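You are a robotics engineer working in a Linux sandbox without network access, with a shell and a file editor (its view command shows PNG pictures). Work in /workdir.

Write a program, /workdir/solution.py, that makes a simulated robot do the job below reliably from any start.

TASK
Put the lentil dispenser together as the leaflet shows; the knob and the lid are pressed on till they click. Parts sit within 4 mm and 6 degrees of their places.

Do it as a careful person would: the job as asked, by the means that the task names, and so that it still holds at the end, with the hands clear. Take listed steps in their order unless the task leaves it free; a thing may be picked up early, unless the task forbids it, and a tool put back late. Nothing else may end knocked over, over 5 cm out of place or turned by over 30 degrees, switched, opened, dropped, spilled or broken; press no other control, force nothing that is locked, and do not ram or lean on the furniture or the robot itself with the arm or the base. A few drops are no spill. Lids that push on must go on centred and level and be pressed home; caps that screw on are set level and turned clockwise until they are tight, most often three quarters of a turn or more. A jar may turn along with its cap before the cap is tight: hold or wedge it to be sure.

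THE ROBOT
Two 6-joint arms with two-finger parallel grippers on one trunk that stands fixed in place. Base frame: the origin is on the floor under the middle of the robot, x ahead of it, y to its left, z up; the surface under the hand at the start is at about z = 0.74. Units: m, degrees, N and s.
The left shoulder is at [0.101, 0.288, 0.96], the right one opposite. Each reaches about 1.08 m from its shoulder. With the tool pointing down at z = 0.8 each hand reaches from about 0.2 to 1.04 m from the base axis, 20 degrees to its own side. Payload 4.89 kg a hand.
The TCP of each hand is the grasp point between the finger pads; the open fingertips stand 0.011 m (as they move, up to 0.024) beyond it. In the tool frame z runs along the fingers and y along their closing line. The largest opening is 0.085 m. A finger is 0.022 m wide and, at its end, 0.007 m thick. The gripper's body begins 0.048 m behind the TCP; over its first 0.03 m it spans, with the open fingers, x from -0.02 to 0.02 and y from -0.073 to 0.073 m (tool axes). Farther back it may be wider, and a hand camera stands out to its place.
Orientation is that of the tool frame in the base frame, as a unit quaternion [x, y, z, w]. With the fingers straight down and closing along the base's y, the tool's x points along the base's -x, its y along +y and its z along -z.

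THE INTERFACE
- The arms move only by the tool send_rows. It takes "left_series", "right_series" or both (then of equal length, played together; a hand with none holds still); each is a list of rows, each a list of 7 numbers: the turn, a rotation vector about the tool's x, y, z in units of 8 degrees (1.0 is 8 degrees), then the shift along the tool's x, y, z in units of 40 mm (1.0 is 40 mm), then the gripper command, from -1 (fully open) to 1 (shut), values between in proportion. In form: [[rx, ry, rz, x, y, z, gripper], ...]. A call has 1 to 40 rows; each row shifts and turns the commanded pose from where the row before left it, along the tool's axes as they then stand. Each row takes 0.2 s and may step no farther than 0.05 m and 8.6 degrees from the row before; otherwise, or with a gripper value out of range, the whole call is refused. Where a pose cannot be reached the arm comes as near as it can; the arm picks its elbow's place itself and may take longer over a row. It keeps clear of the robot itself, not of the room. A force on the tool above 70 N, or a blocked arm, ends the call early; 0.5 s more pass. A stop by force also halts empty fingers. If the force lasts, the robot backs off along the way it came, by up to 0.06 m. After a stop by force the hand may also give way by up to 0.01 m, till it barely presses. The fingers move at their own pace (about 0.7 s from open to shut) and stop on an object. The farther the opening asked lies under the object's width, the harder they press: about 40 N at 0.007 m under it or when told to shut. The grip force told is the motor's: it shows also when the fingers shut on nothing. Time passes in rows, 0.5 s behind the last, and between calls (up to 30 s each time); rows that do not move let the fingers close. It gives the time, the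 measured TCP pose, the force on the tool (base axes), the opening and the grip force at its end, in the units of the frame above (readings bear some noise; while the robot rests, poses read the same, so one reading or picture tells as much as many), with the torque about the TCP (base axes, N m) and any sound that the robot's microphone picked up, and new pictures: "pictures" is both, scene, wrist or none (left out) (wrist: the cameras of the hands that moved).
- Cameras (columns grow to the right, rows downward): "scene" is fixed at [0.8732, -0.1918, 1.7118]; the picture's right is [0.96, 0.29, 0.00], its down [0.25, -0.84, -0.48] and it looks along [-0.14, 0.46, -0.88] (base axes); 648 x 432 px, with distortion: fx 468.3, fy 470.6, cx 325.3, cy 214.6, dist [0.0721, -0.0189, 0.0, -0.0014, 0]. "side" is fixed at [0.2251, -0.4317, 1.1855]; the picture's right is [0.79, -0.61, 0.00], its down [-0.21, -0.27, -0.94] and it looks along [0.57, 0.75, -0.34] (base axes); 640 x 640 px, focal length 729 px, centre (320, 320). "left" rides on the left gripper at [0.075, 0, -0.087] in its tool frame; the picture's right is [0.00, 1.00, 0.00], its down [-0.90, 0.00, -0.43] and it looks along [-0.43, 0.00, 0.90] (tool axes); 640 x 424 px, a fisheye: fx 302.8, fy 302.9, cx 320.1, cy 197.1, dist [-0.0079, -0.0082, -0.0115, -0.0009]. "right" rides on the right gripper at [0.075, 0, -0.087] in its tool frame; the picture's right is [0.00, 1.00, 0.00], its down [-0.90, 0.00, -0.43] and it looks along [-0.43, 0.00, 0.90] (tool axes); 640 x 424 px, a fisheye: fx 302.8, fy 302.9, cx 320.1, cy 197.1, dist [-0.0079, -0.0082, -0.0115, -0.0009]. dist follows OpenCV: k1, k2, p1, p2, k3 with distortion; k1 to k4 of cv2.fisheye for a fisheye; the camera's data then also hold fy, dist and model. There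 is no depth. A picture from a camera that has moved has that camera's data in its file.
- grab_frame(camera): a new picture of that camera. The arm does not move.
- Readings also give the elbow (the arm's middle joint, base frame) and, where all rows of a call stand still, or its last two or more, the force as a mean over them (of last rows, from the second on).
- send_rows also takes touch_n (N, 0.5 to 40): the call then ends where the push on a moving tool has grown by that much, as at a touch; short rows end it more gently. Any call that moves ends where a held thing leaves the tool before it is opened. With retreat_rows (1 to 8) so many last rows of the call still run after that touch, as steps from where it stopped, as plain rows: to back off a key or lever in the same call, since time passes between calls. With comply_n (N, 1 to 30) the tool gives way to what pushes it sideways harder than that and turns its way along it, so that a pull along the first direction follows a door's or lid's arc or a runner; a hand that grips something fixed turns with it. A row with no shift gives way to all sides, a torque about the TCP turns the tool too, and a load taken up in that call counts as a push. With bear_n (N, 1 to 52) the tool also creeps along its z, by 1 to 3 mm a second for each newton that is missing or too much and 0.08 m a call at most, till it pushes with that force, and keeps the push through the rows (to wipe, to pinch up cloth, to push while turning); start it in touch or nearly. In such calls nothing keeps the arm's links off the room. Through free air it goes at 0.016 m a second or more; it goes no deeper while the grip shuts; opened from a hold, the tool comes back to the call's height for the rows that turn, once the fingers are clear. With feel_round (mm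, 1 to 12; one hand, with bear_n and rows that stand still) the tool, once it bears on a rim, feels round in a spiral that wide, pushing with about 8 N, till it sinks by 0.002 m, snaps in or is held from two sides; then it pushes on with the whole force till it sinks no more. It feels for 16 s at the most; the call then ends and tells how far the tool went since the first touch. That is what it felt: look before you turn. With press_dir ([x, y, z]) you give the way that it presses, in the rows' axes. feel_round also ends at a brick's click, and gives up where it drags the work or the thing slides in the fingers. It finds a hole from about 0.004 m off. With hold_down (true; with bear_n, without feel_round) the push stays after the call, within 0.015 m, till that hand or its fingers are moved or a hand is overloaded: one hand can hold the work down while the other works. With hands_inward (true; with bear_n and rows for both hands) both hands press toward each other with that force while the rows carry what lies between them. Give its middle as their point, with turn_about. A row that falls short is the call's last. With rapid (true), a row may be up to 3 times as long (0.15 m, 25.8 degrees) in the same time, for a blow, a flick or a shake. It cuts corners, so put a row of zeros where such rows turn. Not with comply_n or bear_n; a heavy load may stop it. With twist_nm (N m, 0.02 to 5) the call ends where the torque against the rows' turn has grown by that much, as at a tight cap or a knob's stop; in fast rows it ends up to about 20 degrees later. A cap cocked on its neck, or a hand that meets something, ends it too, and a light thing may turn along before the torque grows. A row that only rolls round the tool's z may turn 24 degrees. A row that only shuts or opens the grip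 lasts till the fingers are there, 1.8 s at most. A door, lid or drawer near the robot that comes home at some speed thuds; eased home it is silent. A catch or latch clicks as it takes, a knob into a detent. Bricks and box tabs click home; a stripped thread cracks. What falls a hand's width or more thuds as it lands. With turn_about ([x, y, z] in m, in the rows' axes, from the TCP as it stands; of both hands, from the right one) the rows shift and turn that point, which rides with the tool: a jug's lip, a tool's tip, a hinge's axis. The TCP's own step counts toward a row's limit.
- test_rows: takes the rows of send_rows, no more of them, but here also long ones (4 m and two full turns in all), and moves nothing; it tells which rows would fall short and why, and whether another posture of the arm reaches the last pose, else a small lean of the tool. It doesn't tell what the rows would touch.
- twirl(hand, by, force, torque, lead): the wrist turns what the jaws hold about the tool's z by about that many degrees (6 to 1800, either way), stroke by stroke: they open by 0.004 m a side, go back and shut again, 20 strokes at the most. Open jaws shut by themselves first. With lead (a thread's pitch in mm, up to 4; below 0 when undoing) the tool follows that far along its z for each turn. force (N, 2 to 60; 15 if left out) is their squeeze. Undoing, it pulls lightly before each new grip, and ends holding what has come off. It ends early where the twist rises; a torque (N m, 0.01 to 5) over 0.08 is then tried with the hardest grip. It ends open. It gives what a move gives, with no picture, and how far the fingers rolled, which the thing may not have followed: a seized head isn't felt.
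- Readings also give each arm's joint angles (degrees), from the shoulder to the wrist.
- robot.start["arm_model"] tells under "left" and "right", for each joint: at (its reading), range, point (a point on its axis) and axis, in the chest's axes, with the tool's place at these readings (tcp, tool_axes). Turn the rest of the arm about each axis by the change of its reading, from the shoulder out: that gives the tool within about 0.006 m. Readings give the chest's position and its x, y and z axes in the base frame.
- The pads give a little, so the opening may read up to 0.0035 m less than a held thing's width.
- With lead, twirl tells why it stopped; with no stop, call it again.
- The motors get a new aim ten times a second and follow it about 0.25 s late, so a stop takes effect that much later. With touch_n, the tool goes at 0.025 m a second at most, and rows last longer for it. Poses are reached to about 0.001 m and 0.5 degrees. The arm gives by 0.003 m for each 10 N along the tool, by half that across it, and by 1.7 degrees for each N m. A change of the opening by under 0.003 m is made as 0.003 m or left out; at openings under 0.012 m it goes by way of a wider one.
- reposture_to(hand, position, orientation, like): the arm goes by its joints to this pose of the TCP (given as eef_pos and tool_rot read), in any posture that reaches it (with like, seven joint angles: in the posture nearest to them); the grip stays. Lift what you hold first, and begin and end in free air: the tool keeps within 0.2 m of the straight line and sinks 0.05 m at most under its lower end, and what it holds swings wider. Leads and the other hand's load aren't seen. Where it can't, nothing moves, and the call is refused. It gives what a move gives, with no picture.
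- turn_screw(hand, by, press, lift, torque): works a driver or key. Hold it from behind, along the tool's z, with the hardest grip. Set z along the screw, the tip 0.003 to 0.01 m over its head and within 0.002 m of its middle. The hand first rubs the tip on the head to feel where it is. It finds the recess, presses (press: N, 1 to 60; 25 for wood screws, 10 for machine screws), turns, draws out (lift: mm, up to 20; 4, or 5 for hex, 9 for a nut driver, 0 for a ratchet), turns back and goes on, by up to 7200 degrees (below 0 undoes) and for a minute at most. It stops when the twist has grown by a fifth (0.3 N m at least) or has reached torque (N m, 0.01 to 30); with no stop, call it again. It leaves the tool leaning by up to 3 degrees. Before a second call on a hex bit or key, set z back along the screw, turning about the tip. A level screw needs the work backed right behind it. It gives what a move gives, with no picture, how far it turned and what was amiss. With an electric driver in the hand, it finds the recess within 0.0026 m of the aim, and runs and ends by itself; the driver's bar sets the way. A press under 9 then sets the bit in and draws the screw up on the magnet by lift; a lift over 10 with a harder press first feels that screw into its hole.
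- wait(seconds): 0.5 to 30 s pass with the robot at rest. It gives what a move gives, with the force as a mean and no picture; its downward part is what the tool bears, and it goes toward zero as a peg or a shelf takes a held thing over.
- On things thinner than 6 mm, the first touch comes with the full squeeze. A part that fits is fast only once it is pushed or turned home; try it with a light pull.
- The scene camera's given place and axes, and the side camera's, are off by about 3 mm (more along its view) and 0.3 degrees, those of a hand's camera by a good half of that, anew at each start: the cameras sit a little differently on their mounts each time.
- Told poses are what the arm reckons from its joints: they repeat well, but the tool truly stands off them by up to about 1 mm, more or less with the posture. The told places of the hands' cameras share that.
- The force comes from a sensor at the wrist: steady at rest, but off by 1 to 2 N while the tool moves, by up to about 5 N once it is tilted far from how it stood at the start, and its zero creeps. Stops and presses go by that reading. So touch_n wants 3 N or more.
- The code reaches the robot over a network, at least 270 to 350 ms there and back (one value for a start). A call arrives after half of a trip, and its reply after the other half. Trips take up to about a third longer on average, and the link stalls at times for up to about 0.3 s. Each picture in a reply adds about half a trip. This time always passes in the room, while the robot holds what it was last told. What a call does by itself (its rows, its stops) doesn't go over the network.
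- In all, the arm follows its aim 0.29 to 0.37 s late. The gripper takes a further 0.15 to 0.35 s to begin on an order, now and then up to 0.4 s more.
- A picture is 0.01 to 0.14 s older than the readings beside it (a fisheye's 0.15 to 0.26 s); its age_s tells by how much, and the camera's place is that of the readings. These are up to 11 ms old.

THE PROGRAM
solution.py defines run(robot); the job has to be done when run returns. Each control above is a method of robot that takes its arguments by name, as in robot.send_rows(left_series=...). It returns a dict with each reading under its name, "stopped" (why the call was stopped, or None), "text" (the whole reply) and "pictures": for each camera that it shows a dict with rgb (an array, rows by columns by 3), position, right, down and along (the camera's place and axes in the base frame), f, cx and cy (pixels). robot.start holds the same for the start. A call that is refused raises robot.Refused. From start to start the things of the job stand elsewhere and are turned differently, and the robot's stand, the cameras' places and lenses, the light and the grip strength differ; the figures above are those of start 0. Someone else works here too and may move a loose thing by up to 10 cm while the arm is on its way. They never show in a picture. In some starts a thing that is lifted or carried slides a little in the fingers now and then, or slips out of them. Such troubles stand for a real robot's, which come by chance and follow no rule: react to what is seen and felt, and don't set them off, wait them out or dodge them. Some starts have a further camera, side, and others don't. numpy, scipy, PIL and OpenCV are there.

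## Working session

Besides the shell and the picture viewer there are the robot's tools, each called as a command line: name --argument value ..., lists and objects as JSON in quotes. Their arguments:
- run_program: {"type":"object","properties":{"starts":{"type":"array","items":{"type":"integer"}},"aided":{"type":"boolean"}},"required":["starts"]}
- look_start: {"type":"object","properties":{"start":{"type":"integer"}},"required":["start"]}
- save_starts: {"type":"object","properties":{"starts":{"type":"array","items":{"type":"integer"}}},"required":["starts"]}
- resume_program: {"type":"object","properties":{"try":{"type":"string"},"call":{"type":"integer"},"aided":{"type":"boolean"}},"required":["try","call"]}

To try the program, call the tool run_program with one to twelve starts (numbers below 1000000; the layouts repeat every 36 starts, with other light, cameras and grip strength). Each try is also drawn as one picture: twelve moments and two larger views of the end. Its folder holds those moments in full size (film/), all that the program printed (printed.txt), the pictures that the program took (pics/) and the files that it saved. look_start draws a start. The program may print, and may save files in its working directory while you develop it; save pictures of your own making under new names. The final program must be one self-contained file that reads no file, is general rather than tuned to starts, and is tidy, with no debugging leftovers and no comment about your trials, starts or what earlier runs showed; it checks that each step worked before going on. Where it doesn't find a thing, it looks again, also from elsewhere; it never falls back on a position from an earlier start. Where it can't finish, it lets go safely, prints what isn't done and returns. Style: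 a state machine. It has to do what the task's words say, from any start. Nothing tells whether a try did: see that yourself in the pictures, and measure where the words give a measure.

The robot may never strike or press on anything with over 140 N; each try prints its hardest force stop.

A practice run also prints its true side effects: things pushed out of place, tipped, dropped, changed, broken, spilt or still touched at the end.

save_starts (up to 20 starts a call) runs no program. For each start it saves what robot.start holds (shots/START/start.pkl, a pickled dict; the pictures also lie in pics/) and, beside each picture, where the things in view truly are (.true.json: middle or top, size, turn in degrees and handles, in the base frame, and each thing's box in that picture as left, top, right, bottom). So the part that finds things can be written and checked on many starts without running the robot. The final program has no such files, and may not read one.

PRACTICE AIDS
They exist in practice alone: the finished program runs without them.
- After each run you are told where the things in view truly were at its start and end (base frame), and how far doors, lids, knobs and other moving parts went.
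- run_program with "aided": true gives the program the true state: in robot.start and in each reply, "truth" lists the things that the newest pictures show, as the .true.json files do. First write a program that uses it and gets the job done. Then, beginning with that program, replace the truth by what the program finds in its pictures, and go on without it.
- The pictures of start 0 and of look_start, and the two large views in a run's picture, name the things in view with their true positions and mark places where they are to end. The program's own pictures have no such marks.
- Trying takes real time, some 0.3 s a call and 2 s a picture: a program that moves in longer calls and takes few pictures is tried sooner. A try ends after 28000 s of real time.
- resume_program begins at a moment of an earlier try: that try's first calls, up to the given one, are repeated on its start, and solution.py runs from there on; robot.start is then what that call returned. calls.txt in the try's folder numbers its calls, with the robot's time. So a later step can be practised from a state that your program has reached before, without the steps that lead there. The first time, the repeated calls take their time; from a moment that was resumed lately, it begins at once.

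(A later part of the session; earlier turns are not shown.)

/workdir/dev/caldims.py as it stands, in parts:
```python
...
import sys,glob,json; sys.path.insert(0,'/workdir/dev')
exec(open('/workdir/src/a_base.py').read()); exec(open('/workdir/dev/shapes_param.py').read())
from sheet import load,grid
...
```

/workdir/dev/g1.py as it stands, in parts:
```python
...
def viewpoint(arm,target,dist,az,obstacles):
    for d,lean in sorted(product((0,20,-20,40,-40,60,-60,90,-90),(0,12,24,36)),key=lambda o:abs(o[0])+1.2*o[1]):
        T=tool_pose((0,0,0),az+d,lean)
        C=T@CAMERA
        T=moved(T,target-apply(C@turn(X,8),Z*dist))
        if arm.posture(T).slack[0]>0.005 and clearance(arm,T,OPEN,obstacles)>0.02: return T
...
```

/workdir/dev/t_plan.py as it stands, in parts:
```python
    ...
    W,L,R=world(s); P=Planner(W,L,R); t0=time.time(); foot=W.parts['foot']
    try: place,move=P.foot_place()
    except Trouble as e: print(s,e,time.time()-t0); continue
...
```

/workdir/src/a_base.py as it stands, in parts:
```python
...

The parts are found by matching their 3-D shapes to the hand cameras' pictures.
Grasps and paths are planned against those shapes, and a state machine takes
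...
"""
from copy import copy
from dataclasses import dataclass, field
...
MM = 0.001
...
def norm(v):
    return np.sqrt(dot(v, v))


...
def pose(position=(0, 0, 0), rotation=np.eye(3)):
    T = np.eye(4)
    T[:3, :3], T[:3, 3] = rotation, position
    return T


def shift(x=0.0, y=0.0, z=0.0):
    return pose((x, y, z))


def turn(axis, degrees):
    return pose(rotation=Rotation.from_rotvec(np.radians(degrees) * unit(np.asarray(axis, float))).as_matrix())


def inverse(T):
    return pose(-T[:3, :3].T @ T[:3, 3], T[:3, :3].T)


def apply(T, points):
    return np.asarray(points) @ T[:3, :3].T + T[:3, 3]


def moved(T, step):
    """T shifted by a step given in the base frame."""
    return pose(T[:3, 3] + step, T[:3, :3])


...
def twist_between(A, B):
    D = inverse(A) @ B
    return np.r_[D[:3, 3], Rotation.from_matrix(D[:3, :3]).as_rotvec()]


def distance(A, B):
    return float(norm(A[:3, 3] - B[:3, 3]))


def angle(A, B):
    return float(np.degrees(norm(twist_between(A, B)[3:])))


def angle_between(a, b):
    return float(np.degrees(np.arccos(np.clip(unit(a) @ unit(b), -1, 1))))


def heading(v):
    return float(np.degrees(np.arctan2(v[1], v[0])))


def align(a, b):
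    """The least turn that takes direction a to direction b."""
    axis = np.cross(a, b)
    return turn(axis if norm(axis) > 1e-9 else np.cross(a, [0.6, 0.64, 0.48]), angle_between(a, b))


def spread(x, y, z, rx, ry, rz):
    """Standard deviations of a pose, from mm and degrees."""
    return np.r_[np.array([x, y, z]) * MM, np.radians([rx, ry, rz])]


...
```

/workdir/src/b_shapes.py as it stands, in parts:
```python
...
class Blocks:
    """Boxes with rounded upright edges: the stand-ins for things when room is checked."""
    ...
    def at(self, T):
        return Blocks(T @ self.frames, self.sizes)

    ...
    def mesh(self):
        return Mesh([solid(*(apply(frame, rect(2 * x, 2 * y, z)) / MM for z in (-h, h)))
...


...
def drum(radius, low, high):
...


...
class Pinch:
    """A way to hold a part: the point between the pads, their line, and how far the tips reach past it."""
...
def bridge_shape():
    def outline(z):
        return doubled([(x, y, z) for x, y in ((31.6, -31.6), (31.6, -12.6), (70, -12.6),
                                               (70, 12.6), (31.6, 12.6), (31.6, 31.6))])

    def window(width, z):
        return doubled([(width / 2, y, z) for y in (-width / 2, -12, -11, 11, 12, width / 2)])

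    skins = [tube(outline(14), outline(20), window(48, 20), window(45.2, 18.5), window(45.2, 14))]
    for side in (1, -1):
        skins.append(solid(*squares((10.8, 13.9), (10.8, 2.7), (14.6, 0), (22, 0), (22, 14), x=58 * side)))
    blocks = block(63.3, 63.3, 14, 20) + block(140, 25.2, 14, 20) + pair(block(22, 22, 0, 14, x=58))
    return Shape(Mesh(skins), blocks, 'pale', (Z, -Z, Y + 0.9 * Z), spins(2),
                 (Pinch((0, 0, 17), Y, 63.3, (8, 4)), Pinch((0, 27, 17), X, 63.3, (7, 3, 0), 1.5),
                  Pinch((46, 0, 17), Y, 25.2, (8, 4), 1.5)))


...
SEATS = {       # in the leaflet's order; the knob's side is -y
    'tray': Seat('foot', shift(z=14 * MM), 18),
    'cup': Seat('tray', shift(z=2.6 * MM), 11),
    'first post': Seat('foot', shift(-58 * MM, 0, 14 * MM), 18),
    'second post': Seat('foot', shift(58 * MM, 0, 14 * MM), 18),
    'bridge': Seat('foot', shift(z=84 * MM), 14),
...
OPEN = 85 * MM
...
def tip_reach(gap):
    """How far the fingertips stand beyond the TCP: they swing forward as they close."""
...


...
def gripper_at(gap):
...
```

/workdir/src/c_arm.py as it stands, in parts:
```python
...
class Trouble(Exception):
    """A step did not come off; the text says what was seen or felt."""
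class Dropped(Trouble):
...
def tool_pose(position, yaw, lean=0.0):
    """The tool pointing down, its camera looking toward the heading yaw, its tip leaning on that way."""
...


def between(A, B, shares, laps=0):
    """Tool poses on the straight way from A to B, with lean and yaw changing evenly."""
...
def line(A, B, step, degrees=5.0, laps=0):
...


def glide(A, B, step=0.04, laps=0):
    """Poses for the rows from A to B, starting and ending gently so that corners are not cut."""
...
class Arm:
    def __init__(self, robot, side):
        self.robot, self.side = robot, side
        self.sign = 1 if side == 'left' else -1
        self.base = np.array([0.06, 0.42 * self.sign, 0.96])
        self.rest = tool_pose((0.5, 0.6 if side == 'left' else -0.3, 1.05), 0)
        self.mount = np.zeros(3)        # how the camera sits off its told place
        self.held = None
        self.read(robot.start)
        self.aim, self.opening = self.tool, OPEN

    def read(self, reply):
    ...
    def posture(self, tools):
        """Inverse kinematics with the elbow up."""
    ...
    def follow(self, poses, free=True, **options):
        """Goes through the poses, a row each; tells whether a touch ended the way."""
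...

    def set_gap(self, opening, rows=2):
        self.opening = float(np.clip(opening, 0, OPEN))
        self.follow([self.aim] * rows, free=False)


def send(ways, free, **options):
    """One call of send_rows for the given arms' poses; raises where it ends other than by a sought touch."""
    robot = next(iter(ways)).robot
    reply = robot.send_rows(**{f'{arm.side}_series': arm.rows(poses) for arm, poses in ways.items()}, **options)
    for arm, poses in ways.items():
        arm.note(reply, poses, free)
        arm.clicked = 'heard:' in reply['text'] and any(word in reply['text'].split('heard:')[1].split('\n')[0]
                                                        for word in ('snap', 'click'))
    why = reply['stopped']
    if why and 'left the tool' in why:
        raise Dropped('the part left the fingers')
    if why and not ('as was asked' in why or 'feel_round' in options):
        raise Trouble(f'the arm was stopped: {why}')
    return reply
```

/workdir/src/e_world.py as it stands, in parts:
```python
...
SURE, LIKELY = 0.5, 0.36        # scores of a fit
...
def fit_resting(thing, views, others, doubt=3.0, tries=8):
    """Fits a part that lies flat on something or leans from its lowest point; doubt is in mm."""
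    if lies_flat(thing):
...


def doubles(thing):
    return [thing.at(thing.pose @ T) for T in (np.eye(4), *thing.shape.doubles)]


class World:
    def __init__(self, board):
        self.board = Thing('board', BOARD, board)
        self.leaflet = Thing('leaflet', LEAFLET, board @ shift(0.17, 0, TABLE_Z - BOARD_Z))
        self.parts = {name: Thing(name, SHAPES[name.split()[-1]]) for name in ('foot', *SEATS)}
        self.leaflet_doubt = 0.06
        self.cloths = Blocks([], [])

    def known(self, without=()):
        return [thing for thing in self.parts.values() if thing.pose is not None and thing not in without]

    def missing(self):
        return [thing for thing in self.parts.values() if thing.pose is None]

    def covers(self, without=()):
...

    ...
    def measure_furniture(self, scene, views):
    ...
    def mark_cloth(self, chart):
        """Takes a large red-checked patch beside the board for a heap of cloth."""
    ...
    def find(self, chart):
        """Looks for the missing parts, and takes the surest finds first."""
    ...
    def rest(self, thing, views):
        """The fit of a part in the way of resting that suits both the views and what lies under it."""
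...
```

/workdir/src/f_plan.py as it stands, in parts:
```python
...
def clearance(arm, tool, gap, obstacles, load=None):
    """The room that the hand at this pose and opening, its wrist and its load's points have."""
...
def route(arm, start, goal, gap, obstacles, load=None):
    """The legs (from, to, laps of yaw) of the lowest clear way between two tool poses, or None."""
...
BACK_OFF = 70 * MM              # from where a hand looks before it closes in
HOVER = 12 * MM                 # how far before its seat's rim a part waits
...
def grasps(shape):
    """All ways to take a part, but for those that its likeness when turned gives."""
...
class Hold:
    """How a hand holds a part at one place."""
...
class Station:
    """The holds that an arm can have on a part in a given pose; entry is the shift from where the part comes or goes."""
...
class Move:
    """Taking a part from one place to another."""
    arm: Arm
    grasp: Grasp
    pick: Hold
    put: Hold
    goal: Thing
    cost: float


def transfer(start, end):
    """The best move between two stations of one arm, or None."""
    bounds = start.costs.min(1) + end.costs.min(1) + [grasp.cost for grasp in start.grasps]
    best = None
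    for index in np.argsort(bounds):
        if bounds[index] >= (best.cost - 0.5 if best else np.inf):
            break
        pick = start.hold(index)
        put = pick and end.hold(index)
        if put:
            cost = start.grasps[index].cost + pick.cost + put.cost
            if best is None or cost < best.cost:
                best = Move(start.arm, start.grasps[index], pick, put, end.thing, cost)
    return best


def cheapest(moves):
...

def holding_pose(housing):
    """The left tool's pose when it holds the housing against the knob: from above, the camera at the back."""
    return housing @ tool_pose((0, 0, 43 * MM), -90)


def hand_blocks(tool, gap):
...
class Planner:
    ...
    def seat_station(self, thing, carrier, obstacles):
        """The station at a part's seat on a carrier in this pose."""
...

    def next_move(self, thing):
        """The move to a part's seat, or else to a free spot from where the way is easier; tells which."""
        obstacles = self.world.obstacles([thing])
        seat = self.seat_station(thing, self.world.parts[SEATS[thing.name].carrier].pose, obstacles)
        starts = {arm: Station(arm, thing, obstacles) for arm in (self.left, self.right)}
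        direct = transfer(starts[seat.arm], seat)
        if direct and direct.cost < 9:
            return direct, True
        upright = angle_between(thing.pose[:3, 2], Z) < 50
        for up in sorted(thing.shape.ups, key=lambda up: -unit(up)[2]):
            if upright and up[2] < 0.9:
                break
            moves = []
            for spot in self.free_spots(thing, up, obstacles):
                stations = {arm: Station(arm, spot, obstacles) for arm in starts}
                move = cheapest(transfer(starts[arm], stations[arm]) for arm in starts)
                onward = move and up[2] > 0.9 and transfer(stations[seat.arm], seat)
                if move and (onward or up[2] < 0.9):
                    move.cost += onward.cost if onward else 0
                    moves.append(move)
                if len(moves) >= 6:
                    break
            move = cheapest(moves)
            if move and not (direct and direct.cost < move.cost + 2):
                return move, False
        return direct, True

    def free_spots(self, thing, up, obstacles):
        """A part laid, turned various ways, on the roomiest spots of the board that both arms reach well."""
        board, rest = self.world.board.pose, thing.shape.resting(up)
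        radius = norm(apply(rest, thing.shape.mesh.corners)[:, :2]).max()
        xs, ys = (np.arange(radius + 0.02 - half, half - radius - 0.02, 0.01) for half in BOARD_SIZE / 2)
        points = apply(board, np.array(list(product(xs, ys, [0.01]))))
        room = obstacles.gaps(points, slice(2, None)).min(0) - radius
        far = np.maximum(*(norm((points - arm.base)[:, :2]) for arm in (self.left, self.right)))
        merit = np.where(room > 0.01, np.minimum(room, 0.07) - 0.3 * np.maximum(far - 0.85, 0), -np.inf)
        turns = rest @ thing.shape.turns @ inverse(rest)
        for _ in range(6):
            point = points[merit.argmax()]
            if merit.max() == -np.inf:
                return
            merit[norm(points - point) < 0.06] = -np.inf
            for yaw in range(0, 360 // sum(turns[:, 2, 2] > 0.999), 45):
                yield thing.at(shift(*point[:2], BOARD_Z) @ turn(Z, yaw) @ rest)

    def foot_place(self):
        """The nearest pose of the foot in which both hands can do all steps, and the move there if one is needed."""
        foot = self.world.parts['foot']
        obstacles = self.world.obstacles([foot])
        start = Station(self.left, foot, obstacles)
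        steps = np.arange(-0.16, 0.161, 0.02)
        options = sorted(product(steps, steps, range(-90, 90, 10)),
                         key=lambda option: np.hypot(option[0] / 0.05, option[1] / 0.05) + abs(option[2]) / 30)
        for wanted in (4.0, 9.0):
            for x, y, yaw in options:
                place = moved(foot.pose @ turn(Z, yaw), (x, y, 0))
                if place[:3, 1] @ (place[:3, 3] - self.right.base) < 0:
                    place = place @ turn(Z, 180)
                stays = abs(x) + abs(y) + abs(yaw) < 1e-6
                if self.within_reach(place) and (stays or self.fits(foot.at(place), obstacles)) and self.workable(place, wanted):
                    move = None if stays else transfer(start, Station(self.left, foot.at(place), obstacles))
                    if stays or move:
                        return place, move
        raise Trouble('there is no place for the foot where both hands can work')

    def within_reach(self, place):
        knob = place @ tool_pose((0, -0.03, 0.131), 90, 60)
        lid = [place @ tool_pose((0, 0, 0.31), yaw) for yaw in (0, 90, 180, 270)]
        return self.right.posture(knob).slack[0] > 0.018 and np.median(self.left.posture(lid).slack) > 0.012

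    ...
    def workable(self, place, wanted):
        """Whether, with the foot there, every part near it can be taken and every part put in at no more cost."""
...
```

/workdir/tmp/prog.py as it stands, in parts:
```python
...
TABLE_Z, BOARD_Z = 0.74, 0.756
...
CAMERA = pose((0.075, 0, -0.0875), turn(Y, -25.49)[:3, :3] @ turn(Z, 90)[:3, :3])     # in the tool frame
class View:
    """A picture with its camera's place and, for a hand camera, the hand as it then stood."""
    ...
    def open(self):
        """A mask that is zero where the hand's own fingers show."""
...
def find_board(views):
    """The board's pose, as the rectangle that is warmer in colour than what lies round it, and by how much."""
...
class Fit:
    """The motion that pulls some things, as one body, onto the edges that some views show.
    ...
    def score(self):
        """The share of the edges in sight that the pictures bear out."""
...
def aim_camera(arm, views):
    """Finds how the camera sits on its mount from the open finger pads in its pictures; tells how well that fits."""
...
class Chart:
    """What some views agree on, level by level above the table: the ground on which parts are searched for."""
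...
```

```bash
cd /workdir && python3 - <<'E'
s=open('src/b_shapes.py').read()
s=s.replace("Pinch((0, 27, 17), X, 63.3, (7, 3, 0), 1.5),\n                  Pinch((46, 0, 17), Y, 25.2, (8, 4), 1.5)))","Pinch((0, 30, 17), X, 63.3, (7, 3, 0), 1.5),\n                  Pinch((50, 0, 17), Y, 25.2, (8, 4), 1.5)))")
open('src/b_shapes.py','w').write(s)
s=open('src/a_base.py').read()
s=s.replace("from copy import copy","from collections import Counter\nfrom copy import copy")
open('src/a_base.py','w').write(s)

s=open('src/c_arm.py').read()
s=s.replace("        self.held = None\n","        self.clicked = False\n")
s=s.replace('''    def set_gap(self, opening, rows=2):
        self.opening = float(np.clip(opening, 0, OPEN))
        self.follow([self.aim] * rows, free=False)
''','''    def reach(self, goal):
        """Goes straight to a pose, and makes up for what the joints fall short of it."""
        self.follow([*glide(self.aim, goal, 0.02), goal])
        for _ in range(3):
            if distance(self.tool, goal) > 0.5 * MM or angle(self.tool, goal) > 0.4:
                self.follow([goal @ inverse(self.tool) @ self.aim] * 2, free=False)
        if distance(self.tool, goal) > 3 * MM:
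            raise Trouble(f'the {self.side} hand fell short of its aim')

    def feel(self, step, touch_n):
        """Goes by this step unless it meets something first; tells whether it did."""
        return self.follow(line(self.aim, moved(self.aim, step), 5 * MM), free=False, touch_n=touch_n)

    def steady_force(self):
        self.follow([self.aim] * 3, free=False)
        return self.force

    def set_gap(self, opening):
        self.opening = float(np.clip(opening, 0, OPEN))
        self.follow([self.aim] * 2, free=False)

    def look(self):
        return View(self.robot.grab_frame(camera=self.side)['pictures'][self.side], self)
''')
s=s.replace('''        arm.clicked = 'heard:' in reply['text'] and any(word in reply['text'].split('heard:')[1].split('\\n')[0]
                                                        for word in ('snap', 'click'))
''','''        arm.clicked |= bool(re.search('heard:.*(snap|click)', reply['text']))
''').replace("if why and not ('as was asked' in why or 'feel_round' in options):","if why and 'as was asked' not in why:")
open('src/c_arm.py','w').write(s)
s=open('src/a_base.py').read()
s=s.replace("from collections import Counter","import re\nfrom collections import Counter")
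open('src/a_base.py','w').write(s)

s=open('src/e_world.py').read()
s=s.replace('''        return [thing for thing in self.parts.values() if thing.pose is None]
''','''        return [thing for thing in self.parts.values() if thing.pose is None and not thing.seated]

    def dispenser(self):
        return [thing for thing in self.known() if thing.seated]

    def seat(self, thing):
        return self.parts[SEATS[thing.name].carrier].pose @ SEATS[thing.name].place

    def lose(self, thing):
        """Notes that a part is not where it was thought to be; what sits on the foot goes with it."""
        self.last_seen[thing.name] = thing.centre
        for part in self.dispenser() if thing.name == 'foot' else ():
            part.pose = None
        thing.pose, thing.seated = None, False
''')
s=s.replace("        self.cloths = Blocks([], [])\n","        self.cloths = Blocks([], [])\n        self.last_seen = {}\n")
s=s.replace('''def doubles(thing):''','''def nearest_like(thing, target):
    """Of the poses in which a part looks the same, the one that is nearest to the target."""
    return min(thing.pose @ thing.shape.turns, key=lambda T: angle(T, target))


def misfit(thing, target):
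    """How far a part is from a pose, in m and degrees; a round part may be turned about its axis."""
    T, centre = nearest_like(thing, target), thing.shape.mesh.centre
    round_part = thing.name in ('cup', 'wheel', 'knob')
    return (float(norm(apply(T, centre) - apply(target, centre))),
            angle_between(T[:3, 2], target[:3, 2]) if round_part else angle(T, target))


def doubles(thing):''')
open('src/e_world.py','w').write(s)

s=open('src/f_plan.py').read()
s=s.replace('''    arm: Arm
    grasp: Grasp
    pick: Hold
    put: Hold
    goal: Thing
    cost: float
''','''    arm: Arm
    name: str
    grasp: Grasp
    pick: Hold
    put: Hold
    goal: np.ndarray
    cost: float
    final: bool = False         # whether the goal is the part's place in the dispenser
''').replace("Move(start.arm, start.grasps[index], pick, put, end.thing, cost)","Move(start.arm, start.thing.name, start.grasps[index], pick, put, end.thing.pose, cost, final)").replace("def transfer(start, end):","def transfer(start, end, final=False):")
a=s.index("    def next_move(self"); b=s.index("    def free_spots(")
s=s[:a]+'''    def next_move(self, thing):
        """The move that brings a part nearer to its place; where other parts are in the way, one of theirs."""
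        plan = self.foot_move if thing.name == 'foot' else self.part_move
        move = plan(thing)
        loose = [other for other in self.world.known([thing]) if not other.seated]
        for other in sorted(loose, key=lambda other: norm(other.centre - thing.centre))[:4] if move is None else ():
            where, other.pose = other.pose, None
            freed = plan(thing)
            other.pose = where
            if freed:
                kept_free = drum(110, 0, 20).at(pose(thing.centre)) + drum(110, 0, 20).at(pose(freed.goal[:3, 3]))
                move = self.to_spot(other, Z, self.world.obstacles([other]), kept_free)
            if move:
                break
        return move

    def part_move(self, thing):
        """The move to a part's seat, or else to a free spot from where the way is easier."""
        obstacles = self.world.obstacles([thing])
        seat = self.seat_station(thing, self.world.parts[SEATS[thing.name].carrier].pose, obstacles)
        direct = transfer(Station(seat.arm, thing, obstacles), seat, final=True)
        if direct and direct.cost < 4:
            return direct
        move = self.to_spot(thing, Z if Z @ thing.shape.ups[0] else thing.shape.ups[0], obstacles, onward=seat)
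        if direct and not (move and move.cost < direct.cost):
            return direct
        if move or angle_between(thing.pose[:3, :3] @ thing.shape.ups[0], Z) < 50:
            return move
        sides = sorted(thing.shape.ups[1:], key=lambda up: -up[2])
        return next(filter(None, (self.to_spot(thing, up, obstacles) for up in sides)), None)

    def to_spot(self, thing, up, obstacles, kept_free=Blocks([], []), onward=None):
        """The best move to a free spot, to lie with that side up; its cost is mostly that of going onward."""
        starts, moves = [Station(arm, thing, obstacles) for arm in (self.left, self.right)], []
        for spot in self.free_spots(thing, up, obstacles + kept_free):
            ends = {start.arm: Station(start.arm, spot, obstacles) for start in starts}
            move = cheapest(transfer(start, ends[start.arm]) for start in starts)
            if move and onward:
                second = transfer(ends[onward.arm], onward)
                move.cost = 0.3 * move.cost + 1 + second.cost if second else np.inf
            if move and move.cost < np.inf:
                moves.append(move)
            if len(moves) >= 6:
                break
        return cheapest(moves)

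'''+s[b:]
s=s.replace("Z if Z @ thing.shape.ups[0] else thing.shape.ups[0]","thing.shape.ups[0]").replace("self.to_spot(other, Z, self","self.to_spot(other, other.shape.ups[0], self")
a=s.index("    def foot_place(self"); b=s.index("    def within_reach(")
s=s[:a]+'''    def foot_move(self, foot):
        """The move to the nearest pose of the foot in which both hands can do all steps; it has no grasp if it stays."""
        obstacles = self.world.obstacles([foot])
        start = Station(self.left, foot, obstacles)
        steps = 0.02 * np.arange(-8, 9)
        options = sorted(product(steps, steps, range(-90, 90, 10)),
                         key=lambda option: np.hypot(option[0], option[1]) / 0.05 + abs(option[2]) / 30)
        for wanted, (x, y, yaw) in product((4.0, 9.0), options):
            place = self.facing(moved(foot.pose @ turn(Z, yaw), (x, y, 0)))
            stays = x == y == yaw == 0
            if self.within_reach(place) and (stays or self.fits(foot.at(place), obstacles)) and self.workable(place, wanted):
                move = (Move(self.left, foot.name, None, None, None, place, 0.0, True) if stays
                        else transfer(start, Station(self.left, foot.at(place), obstacles), final=True))
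                if move:
                    return move
        return None

    def facing(self, foot):
        """The foot's pose, told so that the knob's side is the one toward the right arm."""
        return foot if foot[:3, 1] @ (foot[:3, 3] - self.right.base) > 0 else foot @ turn(Z, 180)

'''+s[b:]
s=s.replace('''def holding_pose(housing):''','''def viewpoint(arm, target, reach, yaw, obstacles):
    """A clear tool pose, turned about so, from which the camera sees the target from that far; or None."""
    options = product((0, 20, -20, 40, -40, 60, -60, 90, -90), (0, 12, 24, 36, 48))
    for more, lean in sorted(options, key=lambda option: abs(option[0]) + 1.2 * option[1]):
        T = tool_pose((0, 0, 0), yaw + more, lean)
        T = moved(T, target - apply(T @ CAMERA @ turn(X, 8), Z * reach))
        if arm.posture(T).slack[0] > 5 * MM and clearance(arm, T, OPEN, obstacles) > 0.02:
            return T
    return None


def holding_pose(housing):''')
open('src/f_plan.py','w').write(s)
s=open('dev/t_plan.py').read()
a=s.index("    try: place,move"); 
s=s[:a]+'''    out=f'{s}'
    for n,th in W.parts.items():
        for k in range(5):
            t0=time.time(); m=P.next_move(th); t0=time.time()-t0
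            if m is None: out+=f' {n}:NONE'; th.pose=th.pose if n=='foot' else W.seat(th); break
            if m.name=='foot': out+=f' foot d{distance(m.goal,foot.pose)*1e3:.0f} a{misfit(foot,m.goal)[1]:.0f} {t0:.0f}s'
            elif not m.final or lean(m.pick)>(35 if n=='knob' else 20) or m.cost>4.5 or t0>5: out+=f' | {m.name[:4]}{"" if m.final else ">"}{m.arm.side[0]} {lean(m.pick)}/{lean(m.put)} c{m.cost:.0f}'+(f' {t0:.0f}s' if t0>3 else '')
            W.parts[m.name].pose=m.goal
            if m.final: break
        th.seated=True
    print(out,flush=True)
'''
open('dev/t_plan.py','w').write(s)
E
cat > src/g_job.py <<'E'


# ------------------------------------------------------------ the state machine

SURVEY = (('right', -0.29, -30), ('right', -0.29, 20), ('right', -0.29, 75), ('left', -0.12, -75), ('left', -0.05, -10),
          ('left', 0.03, 70), ('left', 0.3, 70), ('left', 0.3, 0), ('left', 0.28, -70))    # hand, y on the board, yaw
NUDGES = ((0, 0), (0, 0), (1, 0), (-1, 0), (0, 1), (0, -1), (1.5, 1.5), (-1.5, -1.5), (1.5, -1.5), (-1.5, 1.5))
SEARCHES, SETBACKS = 3, 7       # for each part, before the job is given up
GIVE_ALONG, GIVE_ACROSS = 0.3 * MM, 0.15 * MM       # how far an arm gives for each newton


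class GiveUp(Exception):
    pass


class Job:
    """Each state is a method that does one step, checks it, and returns the next state."""

    def __init__(self, robot):
        self.robot = robot
        self.left, self.right = Arm(robot, 'left'), Arm(robot, 'right')
        self.world = self.planner = self.move = None
        self.in_hand = None         # the held part's pose in the tool frame
        self.weight = 0.0
        self.holding_housing = False
        self.misses = 0             # of the seat, with the present grasp
        self.searches, self.setbacks = Counter(), Counter()

    def run(self):
        state = self.locate_board
        while state:
            try:
                state = state()
            except (Trouble, GiveUp, self.robot.Refused) as trouble:
                state = self.after(trouble, state)

    def after(self, trouble, state):
        print(f'{state.__name__}: {trouble}')
        name = self.move.name if self.move else 'search'
        self.setbacks[name] += 1
        if state == self.finish:
            return self.report
        if isinstance(trouble, GiveUp) or self.setbacks[name] > SETBACKS:
            return self.finish
        return self.recover

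    @property
    def arm(self):
        return self.move.arm

    @property
    def part(self):
        return self.world.parts[self.move.name]

    def other(self, arm):
        return self.right if arm is self.left else self.left

    # ---- moving and looking

    def obstacles(self, arm):
        """What an arm has to keep clear of, the other hand included."""
        other = self.other(arm)
        held = [self.part] if self.in_hand is not None else []
        return self.world.obstacles(held) + hand_blocks(other.tool, other.gap)

    def travel(self, arm, goal):
        load = apply(self.in_hand, self.part.shape.points) if self.in_hand is not None and arm is self.arm else None
        gap = arm.gap if load is not None else max(arm.gap, arm.opening)
        legs = route(arm, arm.aim, goal, gap, self.obstacles(arm), load)
        if legs is None:
            raise Trouble(f'the {arm.side} hand has no clear way')
        arm.follow([T for start, end, laps in legs for T in glide(start, end, 0.04 if load is None else 0.03, laps)] + [goal])
        if distance(arm.tool, goal) > 6 * MM:
            raise Trouble(f'the {arm.side} hand did not get where it was sent')

    def park(self, arm):
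        if distance(arm.tool, arm.rest) > 0.02:
            self.travel(arm, arm.rest)

    def look(self, arm):
        view, other = arm.look(), self.other(arm)
        view.hands.append((gripper_at(other.gap)[2], other.tool))
        return view

    def tour(self, stops):
        """Pictures of each (arm, target, reach, yaw) that can be got at."""
        views = []
        for arm, target, reach, yaw in stops:
            self.park(self.other(arm))
            goal = viewpoint(arm, target, reach, yaw, self.obstacles(arm))
            if goal is not None:
                arm.opening = OPEN
                self.travel(arm, goal)
                views.append(self.look(arm))
        return views

    def survey_stops(self, x=0.02, stretch=1.0, more_yaw=0):
        return [(getattr(self, side), apply(self.world.board.pose, (x, stretch * y, 0)), 0.31, yaw + more_yaw)
                for side, y, yaw in SURVEY]

    def measure_dispenser(self, view, doubt):
        """Brings the parts that are seated so far in line with a view; doubt is in mm."""
        parts = self.world.dispenser()
        slop = spread(doubt, doubt, doubt / 2, 0.1, 0.1, 1)
        fit = Fit(parts, slop, [view], self.world.covers(parts)).settle(int(4 * doubt))
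        if fit.score() < LIKELY:
            self.world.lose(self.world.parts['foot'])
            raise Trouble('the dispenser is not where it stood')
        motion = fit.motion
        for part in parts:
            part.pose = motion @ part.pose

    def measure_in_hand(self, view):
        part = self.part
        part.pose = view.tool @ self.in_hand
        frame = view.tool @ shift(z=tip_reach(self.arm.gap) - 8 * MM)
        fit = Fit([part], spread(1, 0.3, 1.5, 0.5, 1.5, 1), [view], frame=frame).settle(6)
        slid = Fit([part], spread(3, 0.3, 8, 0.5, 8, 1.5), [view], frame=frame).settle(60)
        fit = slid if slid.score() > fit.score() + 0.08 else fit
        if fit.score() < 0.25:
            raise Trouble(f'the {part.name} is not seen in the hand')
        part.pose = fit.pose
        self.in_hand = inverse(view.tool) @ part.pose

    def goal_tool(self):
        """The tool's pose with the held part at its goal."""
        move = self.move
        goal = self.world.seat(self.part) if move.final and move.name in SEATS else move.goal
        return goal @ move.put.turn @ inverse(move.pick.turn) @ inverse(self.in_hand)

    def way_in(self):
        """The direction in which the held part goes to its goal, and how far it has to go from where it waits."""
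        if not (self.move.final and self.move.name in SEATS):
            return -Z, 0.025
        seat = SEATS[self.move.name]
        return self.world.parts[seat.carrier].pose[:3, :3] @ seat.way, seat.travel * MM + HOVER

    # ---- states: finding the parts

    def locate_board(self):
        arms = {'left': self.left, 'right': self.right}
        views = [View(picture, arms.get(camera)) for camera, picture in self.robot.start['pictures'].items()]
        for yaw in (0, -40, 40, None):
            board, contrast = find_board(views)
            if contrast > 0.05:
                self.world = World(board)
                self.planner = Planner(self.world, self.left, self.right)
                return self.survey
            for arm in arms.values() if yaw is not None else ():
                arm.follow(glide(arm.aim, tool_pose(arm.rest[:3, 3] + 0.12 * Z, yaw, 15)))
                views.append(arm.look())
        raise GiveUp('the board with the parts is not found')

    def survey(self):
        views = self.tour(self.survey_stops())
        for arm in (self.left, self.right):
            aim_camera(arm, [view for view in views if view.arm is arm][:3])
        scene = View(self.robot.start['pictures']['scene'])
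        self.world.measure_furniture(scene, [view for view in views if view.arm is self.left])
        chart = Chart(views, self.world.board.pose)
        self.world.mark_cloth(chart)
        self.world.find(chart)
        return self.choose

    def search(self):
        """Looks for a missing part, first round where it was last seen, then all over from ever other sides."""
        world = self.world
        part = min(world.missing(), key=lambda part: self.searches[part.name])
        self.searches[part.name] += 1
        count = self.searches[part.name]
        if count == 1 and part.name in world.last_seen:
            target = np.r_[world.last_seen[part.name][:2], BOARD_Z]
            arm = self.left if world.board.pose[1, 3] - target[1] < 0.2 else self.right
            stops = [(arm, target, 0.3, heading(target - arm.base) + yaw) for yaw in (-70, 0, 70)]
        else:
            stops = self.survey_stops(*((0.08, 1.3, 30) if count % 2 else (-0.03, 1.1, -25)))
        world.find(Chart(self.tour(stops), world.board.pose))
        foot = world.parts['foot']
        if foot.pose is not None and any(part.seated and part.pose is None for part in world.parts.values()):
            foot.pose, foot.seated = self.planner.facing(foot.pose), True
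            for part in world.parts.values():
                part.pose = world.seat(part) if part.seated and part is not foot else part.pose
        return self.choose

    def choose(self):
        world = self.world
        due = next((part for part in world.parts.values() if not part.seated), None)
        if due is None:
            return self.finish
        if any(self.searches[part.name] < SEARCHES for part in world.missing()):
            return self.search
        if due.pose is None:
            raise GiveUp(f'the {due.name} is not found')
        self.move, self.misses = self.planner.next_move(due), 0
        if self.move is None:
            raise GiveUp(f'there is no way to bring the {due.name} to its place')
        return self.approach if self.move.grasp else self.view_foot

    def view_foot(self):
        self.tour([(self.left, self.part.centre, 0.22, 0)])
        return self.check

    # ---- states: taking a part

    def pick_tool(self):
        return self.part.pose @ self.move.pick.turn @ self.move.grasp.tool

    def approach(self):
        """Goes to where the hand looks at the part, and measures it anew."""
        arm, part = self.arm, self.part
        self.park(self.other(arm))
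        arm.opening = self.move.pick.opening
        self.travel(arm, self.pick_tool() @ shift(z=-BACK_OFF))
        views, others = [self.look(arm)], self.world.covers([part])
        fits = [fit_resting(twin, views, others, 3.5, 16) for twin in doubles(part)]
        fit = max(fits, key=lambda fit: fit.score() + 0.03 * (fit is fits[0]))
        if fit.score() < LIKELY:
            self.world.lose(part)
            raise Trouble(f'the {part.name} is no longer where it was')
        self.searches[part.name] = 0
        off, turned = misfit(part, fit.pose)
        part.pose = fit.pose
        if off > 8 * MM or turned > 10:
            raise Trouble(f'the {part.name} lies otherwise than it seemed')
        return self.grasp

    def grasp(self):
        arm, part, grasp = self.arm, self.part, self.move.grasp
        arm.reach(self.pick_tool() @ shift(z=-0.045))
        if arm.feel(arm.tool[:3, 2] * 0.045, touch_n=6) and distance(arm.tool, self.pick_tool()) > 3 * MM:
            raise Trouble(f'the hand met something on its way to the {part.name}')
        view = self.look(arm)
        fit = fit_resting(part, [view], self.world.covers([part]), 1.0, 4)
        if fit.score() < 0.25:
            self.world.lose(part)
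            raise Trouble(f'the {part.name} is not between the fingers')
        part.pose = fit.pose
        unloaded = arm.steady_force()
        arm.set_gap(0)
        if not -4.5 * MM < arm.gap - grasp.width < 2.5 * MM:
            raise Trouble(f'the fingers did not close squarely on the {part.name}')
        grip = inverse(arm.tool) @ self.pick_tool()
        square = pose(grip[:3, 3] * (1, 0, 1)) @ align(grip[:3, 1], Y) @ pose(rotation=grip[:3, :3])
        self.in_hand = square @ inverse(self.move.pick.turn @ grasp.tool)
        arm.follow(glide(arm.aim, moved(arm.aim, 0.03 * Z), 0.015), free=False)
        self.weight = max(0.0, float((unloaded - arm.steady_force())[2]))
        return self.hold_housing if self.move.final and part.name == 'knob' else self.carry

    def hold_housing(self):
        """The left hand takes hold of the housing, to bear the push on the knob."""
        left, housing = self.left, self.world.parts['housing']
        left.opening = OPEN
        self.travel(left, holding_pose(housing.pose) @ shift(z=-BACK_OFF))
        self.measure_dispenser(self.look(left), 2)
        left.reach(holding_pose(housing.pose) @ shift(z=-0.045))
        self.holding_housing = True
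        if left.feel(-0.045 * Z, touch_n=6):
            raise Trouble('the hand met something on its way to the housing')
        left.set_gap(0)
        if abs(left.gap - 55 * MM) > 3.5 * MM:
            raise Trouble('the fingers did not close squarely on the housing')
        return self.carry

    # ---- states: putting it in

    def carry(self):
        way, length = self.way_in()
        self.travel(self.arm, moved(self.goal_tool(), -way * length))
        return self.aim

    def aim(self):
        """Measures the part in the hand and its seat in one picture, until the hand stands before the seat."""
        arm = self.arm
        for _ in range(4):
            view = self.look(arm)
            if abs(arm.gap - self.move.grasp.width) > 6 * MM:
                raise Dropped('the fingers have closed further')
            self.measure_in_hand(view)
            if self.move.final and self.move.name in SEATS:
                self.measure_dispenser(view, 2 if arm is self.left else 4)
            way, length = self.way_in()
            waiting = moved(self.goal_tool(), -way * length)
            if distance(arm.tool, waiting) < 2.5 * MM and angle(arm.tool, waiting) < 2:
                return self.insert
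            if (clearance(arm, self.goal_tool(), arm.gap, self.obstacles(arm)) < -MM
                    or arm.posture(self.goal_tool()).slack[0] < 0):
                break
            arm.reach(waiting)
        raise Trouble(f'the {self.move.name} cannot be put in as it lies in the hand')

    def insert(self):
        """Lowers the part until it bears, and presses it home if it is one that clicks."""
        arm, move = self.arm, self.move
        seat = SEATS.get(move.name) if move.final else None
        way, length = self.way_in()
        across = align(-Z, way) @ turn(Z, heading(self.world.parts['foot'].pose[:3, 0]) if seat and way[2] < -0.9 else 0)
        goal = moved(self.goal_tool(), across[:3, :2] @ NUDGES[self.misses] * 1.5 * MM)
        arm.reach(moved(goal, -way * (length - HOVER / 2)))
        zero, arm.clicked = arm.steady_force(), False
        arm.feel(way * (length - HOVER / 2 + 4 * MM), touch_n=4)
        short = self.press(goal, way, zero, seat)
        if arm.clicked if seat and seat.clicks else abs(short) < (2 if seat else 6) * MM:
            return self.release
        print(f'the {move.name} stopped {short / MM:.1f} mm short')
        self.misses += 1
        arm.follow(glide(arm.aim, moved(goal, -way * length), 0.01))
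        if self.misses >= (len(NUDGES) if seat else 2):
            raise Trouble(f'the {move.name} does not go in')
        return self.aim

    def press(self, goal, way, zero, seat):
        """Pushes on in small steps, giving way sideways, and lets up again; tells how far short of the goal it got."""
        arm, holder = self.arm, self.left if self.holding_housing else None
        anchor, clicks = holder and holder.tool, bool(seat and seat.clicks)
        for _ in range(45):
            load = zero - arm.steady_force()
            push = load @ way - (0 if holder else self.weight)
            short = (goal[:3, 3] - arm.tool[:3, 3]) @ way + ((holder.tool - anchor)[:3, 3] @ way if holder else 0)
            entered = seat and short < (seat.travel - 2) * MM
            enough = 60 if clicks and entered else 3 if not seat or short < MM else 14 if entered else 7
            if push > enough or arm.clicked or short < -8 * MM:
                break
            yielding = np.clip(-(load - way * (load @ way)) * 0.7 * GIVE_ACROSS, -MM, MM)
            ways = {arm: [moved(arm.aim, way * 1.2 * MM + yielding)]}
            if holder:
                drift = (holder.tool - anchor)[:3, 3] @ way
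                ways[holder] = [moved(holder.aim, -way * (0.6 * drift + MM * (push > 3)))]
            send(ways, free=False)
        if arm.clicked:
            arm.follow([moved(arm.aim, way * 1.5 * MM)], free=False)
        send({hand: list(line(hand.aim, hand.tool, 0.03, 8)) * 1 for hand in [arm]} if not holder else
             {hand: between(hand.aim, hand.tool if hand is arm else anchor, (0.25, 0.5, 0.75, 1)) for hand in (arm, holder)}, free=False)
        return short

    def release(self):
        arm, part = self.arm, self.part
        part.pose, self.in_hand = arm.tool @ self.in_hand, None
        self.let_go(arm, self.move.put.opening)
        if self.holding_housing:
            self.park(arm)
            self.free_housing()
        return self.check

    def let_go(self, arm, opening):
        arm.set_gap(opening)
        arm.follow([*glide(arm.aim, arm.aim @ shift(z=-BACK_OFF), 0.02), arm.aim @ shift(z=-BACK_OFF)])

    def free_housing(self):
        self.left.feel(-3 * MM * Z, touch_n=5)
        self.holding_housing = False
        self.let_go(self.left, OPEN)

    def check(self):
        """Looks at the part where it was left; it counts as seated if it is seen in its place."""
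        world, move, part = self.world, self.move, self.part
        view = self.look(self.left if move.final else self.arm)
        if move.final and move.name in SEATS:
            self.measure_dispenser(view, 2)
            seat = world.seat(part)
            part.pose = seat
            fit = Fit([part], spread(1.5, 1.5, 1, 1, 1, 2), [view], world.covers([part])).settle(8)
            off, turned = misfit(part.at(fit.pose), seat)
            part.seated = SEATS[part.name].clicks or fit.score() > 0.3 and off < 3.2 * MM and turned < 5
            if part.seated:
                print(f'the {part.name} is in its place')
                return self.choose
        else:
            part.pose = part.pose if move.grasp is None else nearest_like(part.at(move.goal), part.pose)
            fit = fit_resting(part, [view], world.covers([part]), 3.5, 16)
        part.pose = fit.pose
        if fit.score() < LIKELY:
            world.lose(part)
        elif part.name == 'foot':
            part.pose, part.seated = self.planner.facing(part.pose), True
        if part.pose is None or move.final and not part.seated:
            raise Trouble(f'the {part.name} is not seen where it should be')
        return self.choose

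    # ---- states: when something went wrong, and the end

    def recover(self):
        """Empties the hands and brings them into free air."""
        for arm in (self.left, self.right):
            arm.steady_force()
        if self.in_hand is not None and abs(self.arm.gap - self.move.grasp.width) > 6 * MM:
            self.part.pose, self.in_hand = self.arm.tool @ self.in_hand, None
            self.world.lose(self.part)
            self.arm.opening = self.move.pick.opening
        if self.holding_housing:
            self.free_housing()
        if self.in_hand is not None:
            return self.set_aside
        for arm in (self.left, self.right):
            if self.world and clearance(arm, arm.tool, arm.gap, self.obstacles(arm), None) < 0.02 or arm.opening == 0:
                self.let_go(arm, max(arm.opening, self.move.pick.opening if self.move and self.move.pick else OPEN))
        return self.choose if self.world and self.world.known() else self.survey if self.world else self.locate_board

    def set_aside(self):
        """Finds a free spot for the part as it lies in the hand, so that it can be taken anew."""
        arm, part, move = self.arm, self.part, self.move
        self.park(self.other(arm))
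        obstacles = self.obstacles(arm)
        for up in part.shape.ups:
            for spot, like in product(self.planner.free_spots(part, up, obstacles), part.shape.turns):
                tool = spot.pose @ like @ inverse(self.in_hand)
                if (angle_between(tool[:3, 2], -Z) < 62 and arm.posture([tool, tool @ shift(z=-BACK_OFF)]).slack.min() > 0.01
                        and clearance(arm, tool, move.pick.opening, obstacles) > 1.5 * MM):
                    put = Hold(0.0, like @ move.pick.turn, tool, move.pick.opening)
                    self.move, self.misses = Move(arm, part.name, move.grasp, move.pick, put, spot.pose, 0.0), 0
                    return self.carry
        raise GiveUp(f'there is no room to put the {part.name} down')

    def finish(self):
        """Lets go of whatever is still held, on what lies beneath, and takes the hands away."""
        if self.holding_housing:
            self.free_housing()
        if self.in_hand is not None:
            arm = self.arm
            arm.feel(Z * (TABLE_Z - arm.tool[2, 3]), touch_n=4 + self.weight)
            self.part.pose, self.in_hand = arm.tool @ self.in_hand, None
            self.let_go(arm, self.move.pick.opening)
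        for arm in (self.left, self.right) if self.world else ():
            self.park(arm)
        return self.report

    def report(self):
        left_out = [name for name in SEATS if not (self.world and self.world.parts[name].seated)]
        print(f'Not done: the {", the ".join(left_out)}.' if left_out else 'The dispenser is put together.')


def run(robot):
    Job(robot).run()
E
cat > dev/probe.py <<'E'


# ======== dev instrumentation (not part of the final program)
import pickle,time,traceback
NAMES={'dispenser foot':'foot','spill tray':'tray','catch cup':'cup','post':'post','bridge':'bridge','wheel housing':'housing','paddle wheel':'wheel','turning knob':'knob','canister':'canister','canister lid':'lid'}
np.set_printoptions(suppress=True,precision=1,linewidth=200)
class Spy:
    def __init__(s,r): s.r=r; s.start=r.start; s.Refused=r.Refused; s.t=0; s.n=0; s.truth=[]
    def send_rows(s,**k):
        o=s.r.send_rows(**k); s.t=o['t']; s.n+=1
        h=[l for l in o['text'].split('\n') if l.startswith('heard')]
        if h or o['stopped'] and 'as was asked' not in o['stopped']: print('   call',s.n,h,o['stopped'])
        return o
    def grab_frame(s,**k):
        o=s.r.grab_frame(**k); s.truth=o.get('truth',[]); s.n+=1; return o
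LOG=[]
_settle=Fit.settle; FITS=[]
def settle(self,tries=1):
    _settle(self,tries); FITS.append(self); del FITS[:-4]; return self
Fit.settle=settle
class Probe(Job):
    def look(s,arm):
        v=Job.look(s,arm); s.looked=True
        LOG.append(dict(state=s.state,side=arm.side,pic=v.picture,gap=arm.gap,truth=s.robot.truth,mount=arm.mount,name=s.move and s.move.name,in_hand=s.in_hand,n=s.robot.n,
            other=(s.other(arm).tool,s.other(arm).gap),poses={k:p.pose for k,p in s.world.parts.items()},seated=[k for k,p in s.world.parts.items() if p.seated],board=s.world.board.pose))
        return v
    def err(s,p):
        c=[t for t in s.robot.truth if NAMES.get(t['name'])==p.name.split()[-1]]
        if not c or p.pose is None: return ''
        t=min(c,key=lambda t:norm(np.array(t['centre'])-p.centre))
        return f"{p.name[:4]}{(p.centre-t['centre'])*1e3} y{t['yaw']:.0f} t{t['tilt']}"
    def press(s,goal,way,zero,seat):
        a=s.arm; n=s.robot.n; d0=(goal[:3,3]-a.tool[:3,3])@way; sf=a.steady_force; tr=[]
        def spy(): f=sf(); l=zero-f; tr.append(f"{(goal[:3,3]-a.tool[:3,3])@way*1e3:.1f}:{l@way:.0f}/{norm(l-way*(l@way)):.0f}"); return f
        a.steady_force=spy
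        try: r=Job.press(s,goal,way,zero,seat)
        finally: del a.steady_force; print('     press',' '.join(tr),'lat',(a.tool-goal)[:3,3]*1e3)
        return r
    def run(s):
        state=s.locate_board; t00=time.time()
        while state:
            s.state=state.__name__; s.looked=False; t0=time.process_time(); held=s.in_hand
            try: nxt=state()
            except (Trouble,GiveUp,s.robot.Refused) as e: nxt=s.after(e,state)
            except Exception: traceback.print_exc(); nxt=None
            m=s.move; x=''
            if s.state=='choose' and m and m.grasp and nxt==s.approach: x=f"{m.name} {m.arm.side} final={m.final} lean {angle_between(m.pick.tool[:3,2],-Z):.0f}/{angle_between(m.put.tool[:3,2],-Z):.0f} open {m.pick.opening*1e3:.0f} c{m.cost:.1f}"
            if s.looked and m and s.state not in('search','survey','view_foot'):
                x=' '.join(f'{f.score():.2f}' for f in FITS[-{'aim':3,'check':2}.get(s.state,1):])+' '+s.err(s.part)
                if s.state in('aim','check') and m.name in SEATS: x+=' '+s.err(s.world.parts[SEATS[m.name].carrier])
                if s.state=='check': f=FITS[-1]; x+=f' tw{np.r_[f.twist[:3]*1e3,np.degrees(f.twist[3:])]}'
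                if s.state=='aim' and held is not None and s.in_hand is not None: w=twist_between(np.eye(4),s.in_hand@inverse(held)); x+=f' slip{np.r_[w[:3]*1e3,np.degrees(w[3:])]}'
                if s.state=='grasp': x+=f' gap{s.arm.gap*1e3:.1f} w{s.weight:.1f}'
            if s.state in('survey','search'): x='missing '+str([p.name for p in s.world.missing()])
            if x: print(f'[{s.robot.n} t{s.robot.t:.0f}] {s.state} {x}'+(f' cpu{time.process_time()-t0:.0f}' if time.process_time()-t0>4 else ''))
            if s.looked: LOG[-1]['after']={k:p.pose for k,p in s.world.parts.items()}
            state=nxt
        pickle.dump(dict(log=LOG,start=s.robot.start,mounts=dict(left=s.left.mount,right=s.right.mount)),open('log.pkl','wb')); print('real s',round(time.time()-t00),'setbacks',dict(s.setbacks))
def run(robot): Probe(Spy(robot)).run()
E
./build.sh dev/probe.py; (python3 dev/t_plan.py 0 4 8 15 > tmp/o0 2>&1 & python3 dev/t_plan.py 17 35 26 20 24 > tmp/o1 2>&1; wait; cat tmp/o0 tmp/o1)
```

```text
1995 solution.py
0 foot d0 a0 3s | cup>l 11/45 c3
4 foot d0 a10 0s | cup>l 12/45 c3
8 | hous>l 15/15 c1 5s foot d63 a10 0s
15 foot d0 a10 0s | hous>r 45/45 c5
17 foot d72 a0 3s | knob>r 45/45 c11 | knob>l 45/45 c6
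35 foot d0 a20 0s | brid>l 30/30 c3 | lid>r 15/15 c1
26 foot d0 a10 0s
20 foot d0 a20 0s
24 foot d0 a0 0s
```

run_program --starts '[9]' --aided true

```text
start 9: the program crashed; ended at 115 s after 43 calls; force stops 0; side effects: none; picture: runs/015_start9/film.png
truly, at the start (base frame, m): dispenser foot middle [0.774, 0.32, 0.772], turned -90.0 degrees; spill tray middle [0.764, 0.464, 0.762], turned 178.0 degrees; catch cup middle [0.774, 0.7, 0.777], turned 124.0 degrees; post middle [0.699, 0.455, 0.798], turned -90.0 degrees; post middle [0.699, 0.515, 0.798], turned -90.0 degrees; bridge middle [0.918, 0.642, 0.759], turned 138.0 degrees; wheel housing middle [0.849, 0.185, 0.787], turned -90.0 degrees; paddle wheel middle [0.713, 0.185, 0.775], turned -90.0 degrees; canister middle [0.829, 0.051, 0.794], turned 2.0 degrees; turning knob middle [0.675, 0.083, 0.766], turned -84.0 degrees; canister lid middle [0.681, -0.031, 0.769], turned -90.0 degrees; checked napkin middle [0.82, -0.192, 0.761], its own corners [[0.827, -0.147, 0.741], [0.717, -0.17, 0.742], [0.845, -0.2, 0.78], [0.909, -0.246, 0.741]], 27% lying open
truly, at the end (base frame, m): dispenser foot middle [0.774, 0.32, 0.772], turned -90.0 degrees; spill tray middle [0.764, 0.464, 0.762], turned 178.0 degrees; catch cup middle [0.774, 0.7, 0.777], turned 124.0 degrees; post middle [0.699, 0.455, 0.798], turned -90.0 degrees; post middle [0.699, 0.515, 0.798], turned -90.0 degrees; bridge middle [0.918, 0.642, 0.759], turned 138.0 degrees; wheel housing middle [0.849, 0.185, 0.787], turned -90.0 degrees; paddle wheel middle [0.739, 0.062, 0.775], turned 0.0 degrees; canister middle [0.829, 0.051, 0.794], turned 2.0 degrees; turning knob middle [0.675, 0.083, 0.766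], turned -84.0 degrees; canister lid middle [0.681, -0.031, 0.769], turned -90.0 degrees; dispenser board middle [0.774, 0.32, 0.758], turned -90.0 degrees; checked napkin middle [0.82, -0.192, 0.761], its own corners [[0.827, -0.147, 0.741], [0.717, -0.17, 0.742], [0.845, -0.2, 0.78], [0.909, -0.246, 0.741]], 27% lying open; spinner leaflet middle [0.821, -0.007, 0.529], turned -90.0 degrees; dispenser leaflet middle [1.039, 0.32, 0.873], turned -90.0 degrees
[20 t42] survey missing [] cpu16
[20 t42] choose wheel left final=False lean 0/0 open 85 c0.1 cpu272
[22 t76] approach 0.52 whee[-0.1 -0.9 -0.7] y-90 t90
[29 t91] grasp 0.73 whee[-0.1 -1.  -0.6] y-90 t90 gap75.5 w0.7
[31 t95] aim 0.03 0.76 0.76 whee[ 0.6 -1.  -0.7] y0 t90 hous[-0.4 -1.3  0.3] y-90 t0 slip[-0.2 -0.2  0.1 -0.   0.7  0. ]
     press -0.3:-1/0 -0.2:2/1 -0.2:4/1 lat [-0.9  0.3 -0.2]
check: the wheel is not seen where it should be
Traceback (most recent call last):
  File "solution.py", line 1995, in run
    def run(robot): Probe(Spy(robot)).run()
                    ~~~~~~~~~~~~~~~~~~~~~^^
  File "solution.py", line 1985, in run
    x=' '.join(f'{f.score():.2f}' for f in FITS[-{'aim':3,'check':2}.get(s.state,1):])+' '+s.err(s.part)
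      ~~~~~~~~^^^^^^^^^^^^^^^^^^^^^^^^^^^^^^^^^^^^^^^^^^^^^^^^^^^^^^^^^^^^^^^^^^^^^^^^
  File "solution.py", line 1985, in <genexpr>
    x=' '.join(f'{f.score():.2f}' for f in FITS[-{'aim':3,'check':2}.get(s.state,1):])+' '+s.err(s.part)
                  ~~~~~~~^^
  File "solution.py", line 891, in score
    offset, plain, _, _ = self.measure(trace, 2)
                          ~~~~~~~~~~~~^^^^^^^^^^
  File "solution.py", line 837, in measure
    view, T = trace.view, self.motion @ trace.thing.pose
                          ~~~~~~~~~~~~^~~~~~~~~~~~~~~~~~
ValueError: matmul: Input operand 1 does not have enough dimensions (has 0, gufunc core with signature (n?,k),(k,m?)->(n?,m?) requires 1)
```

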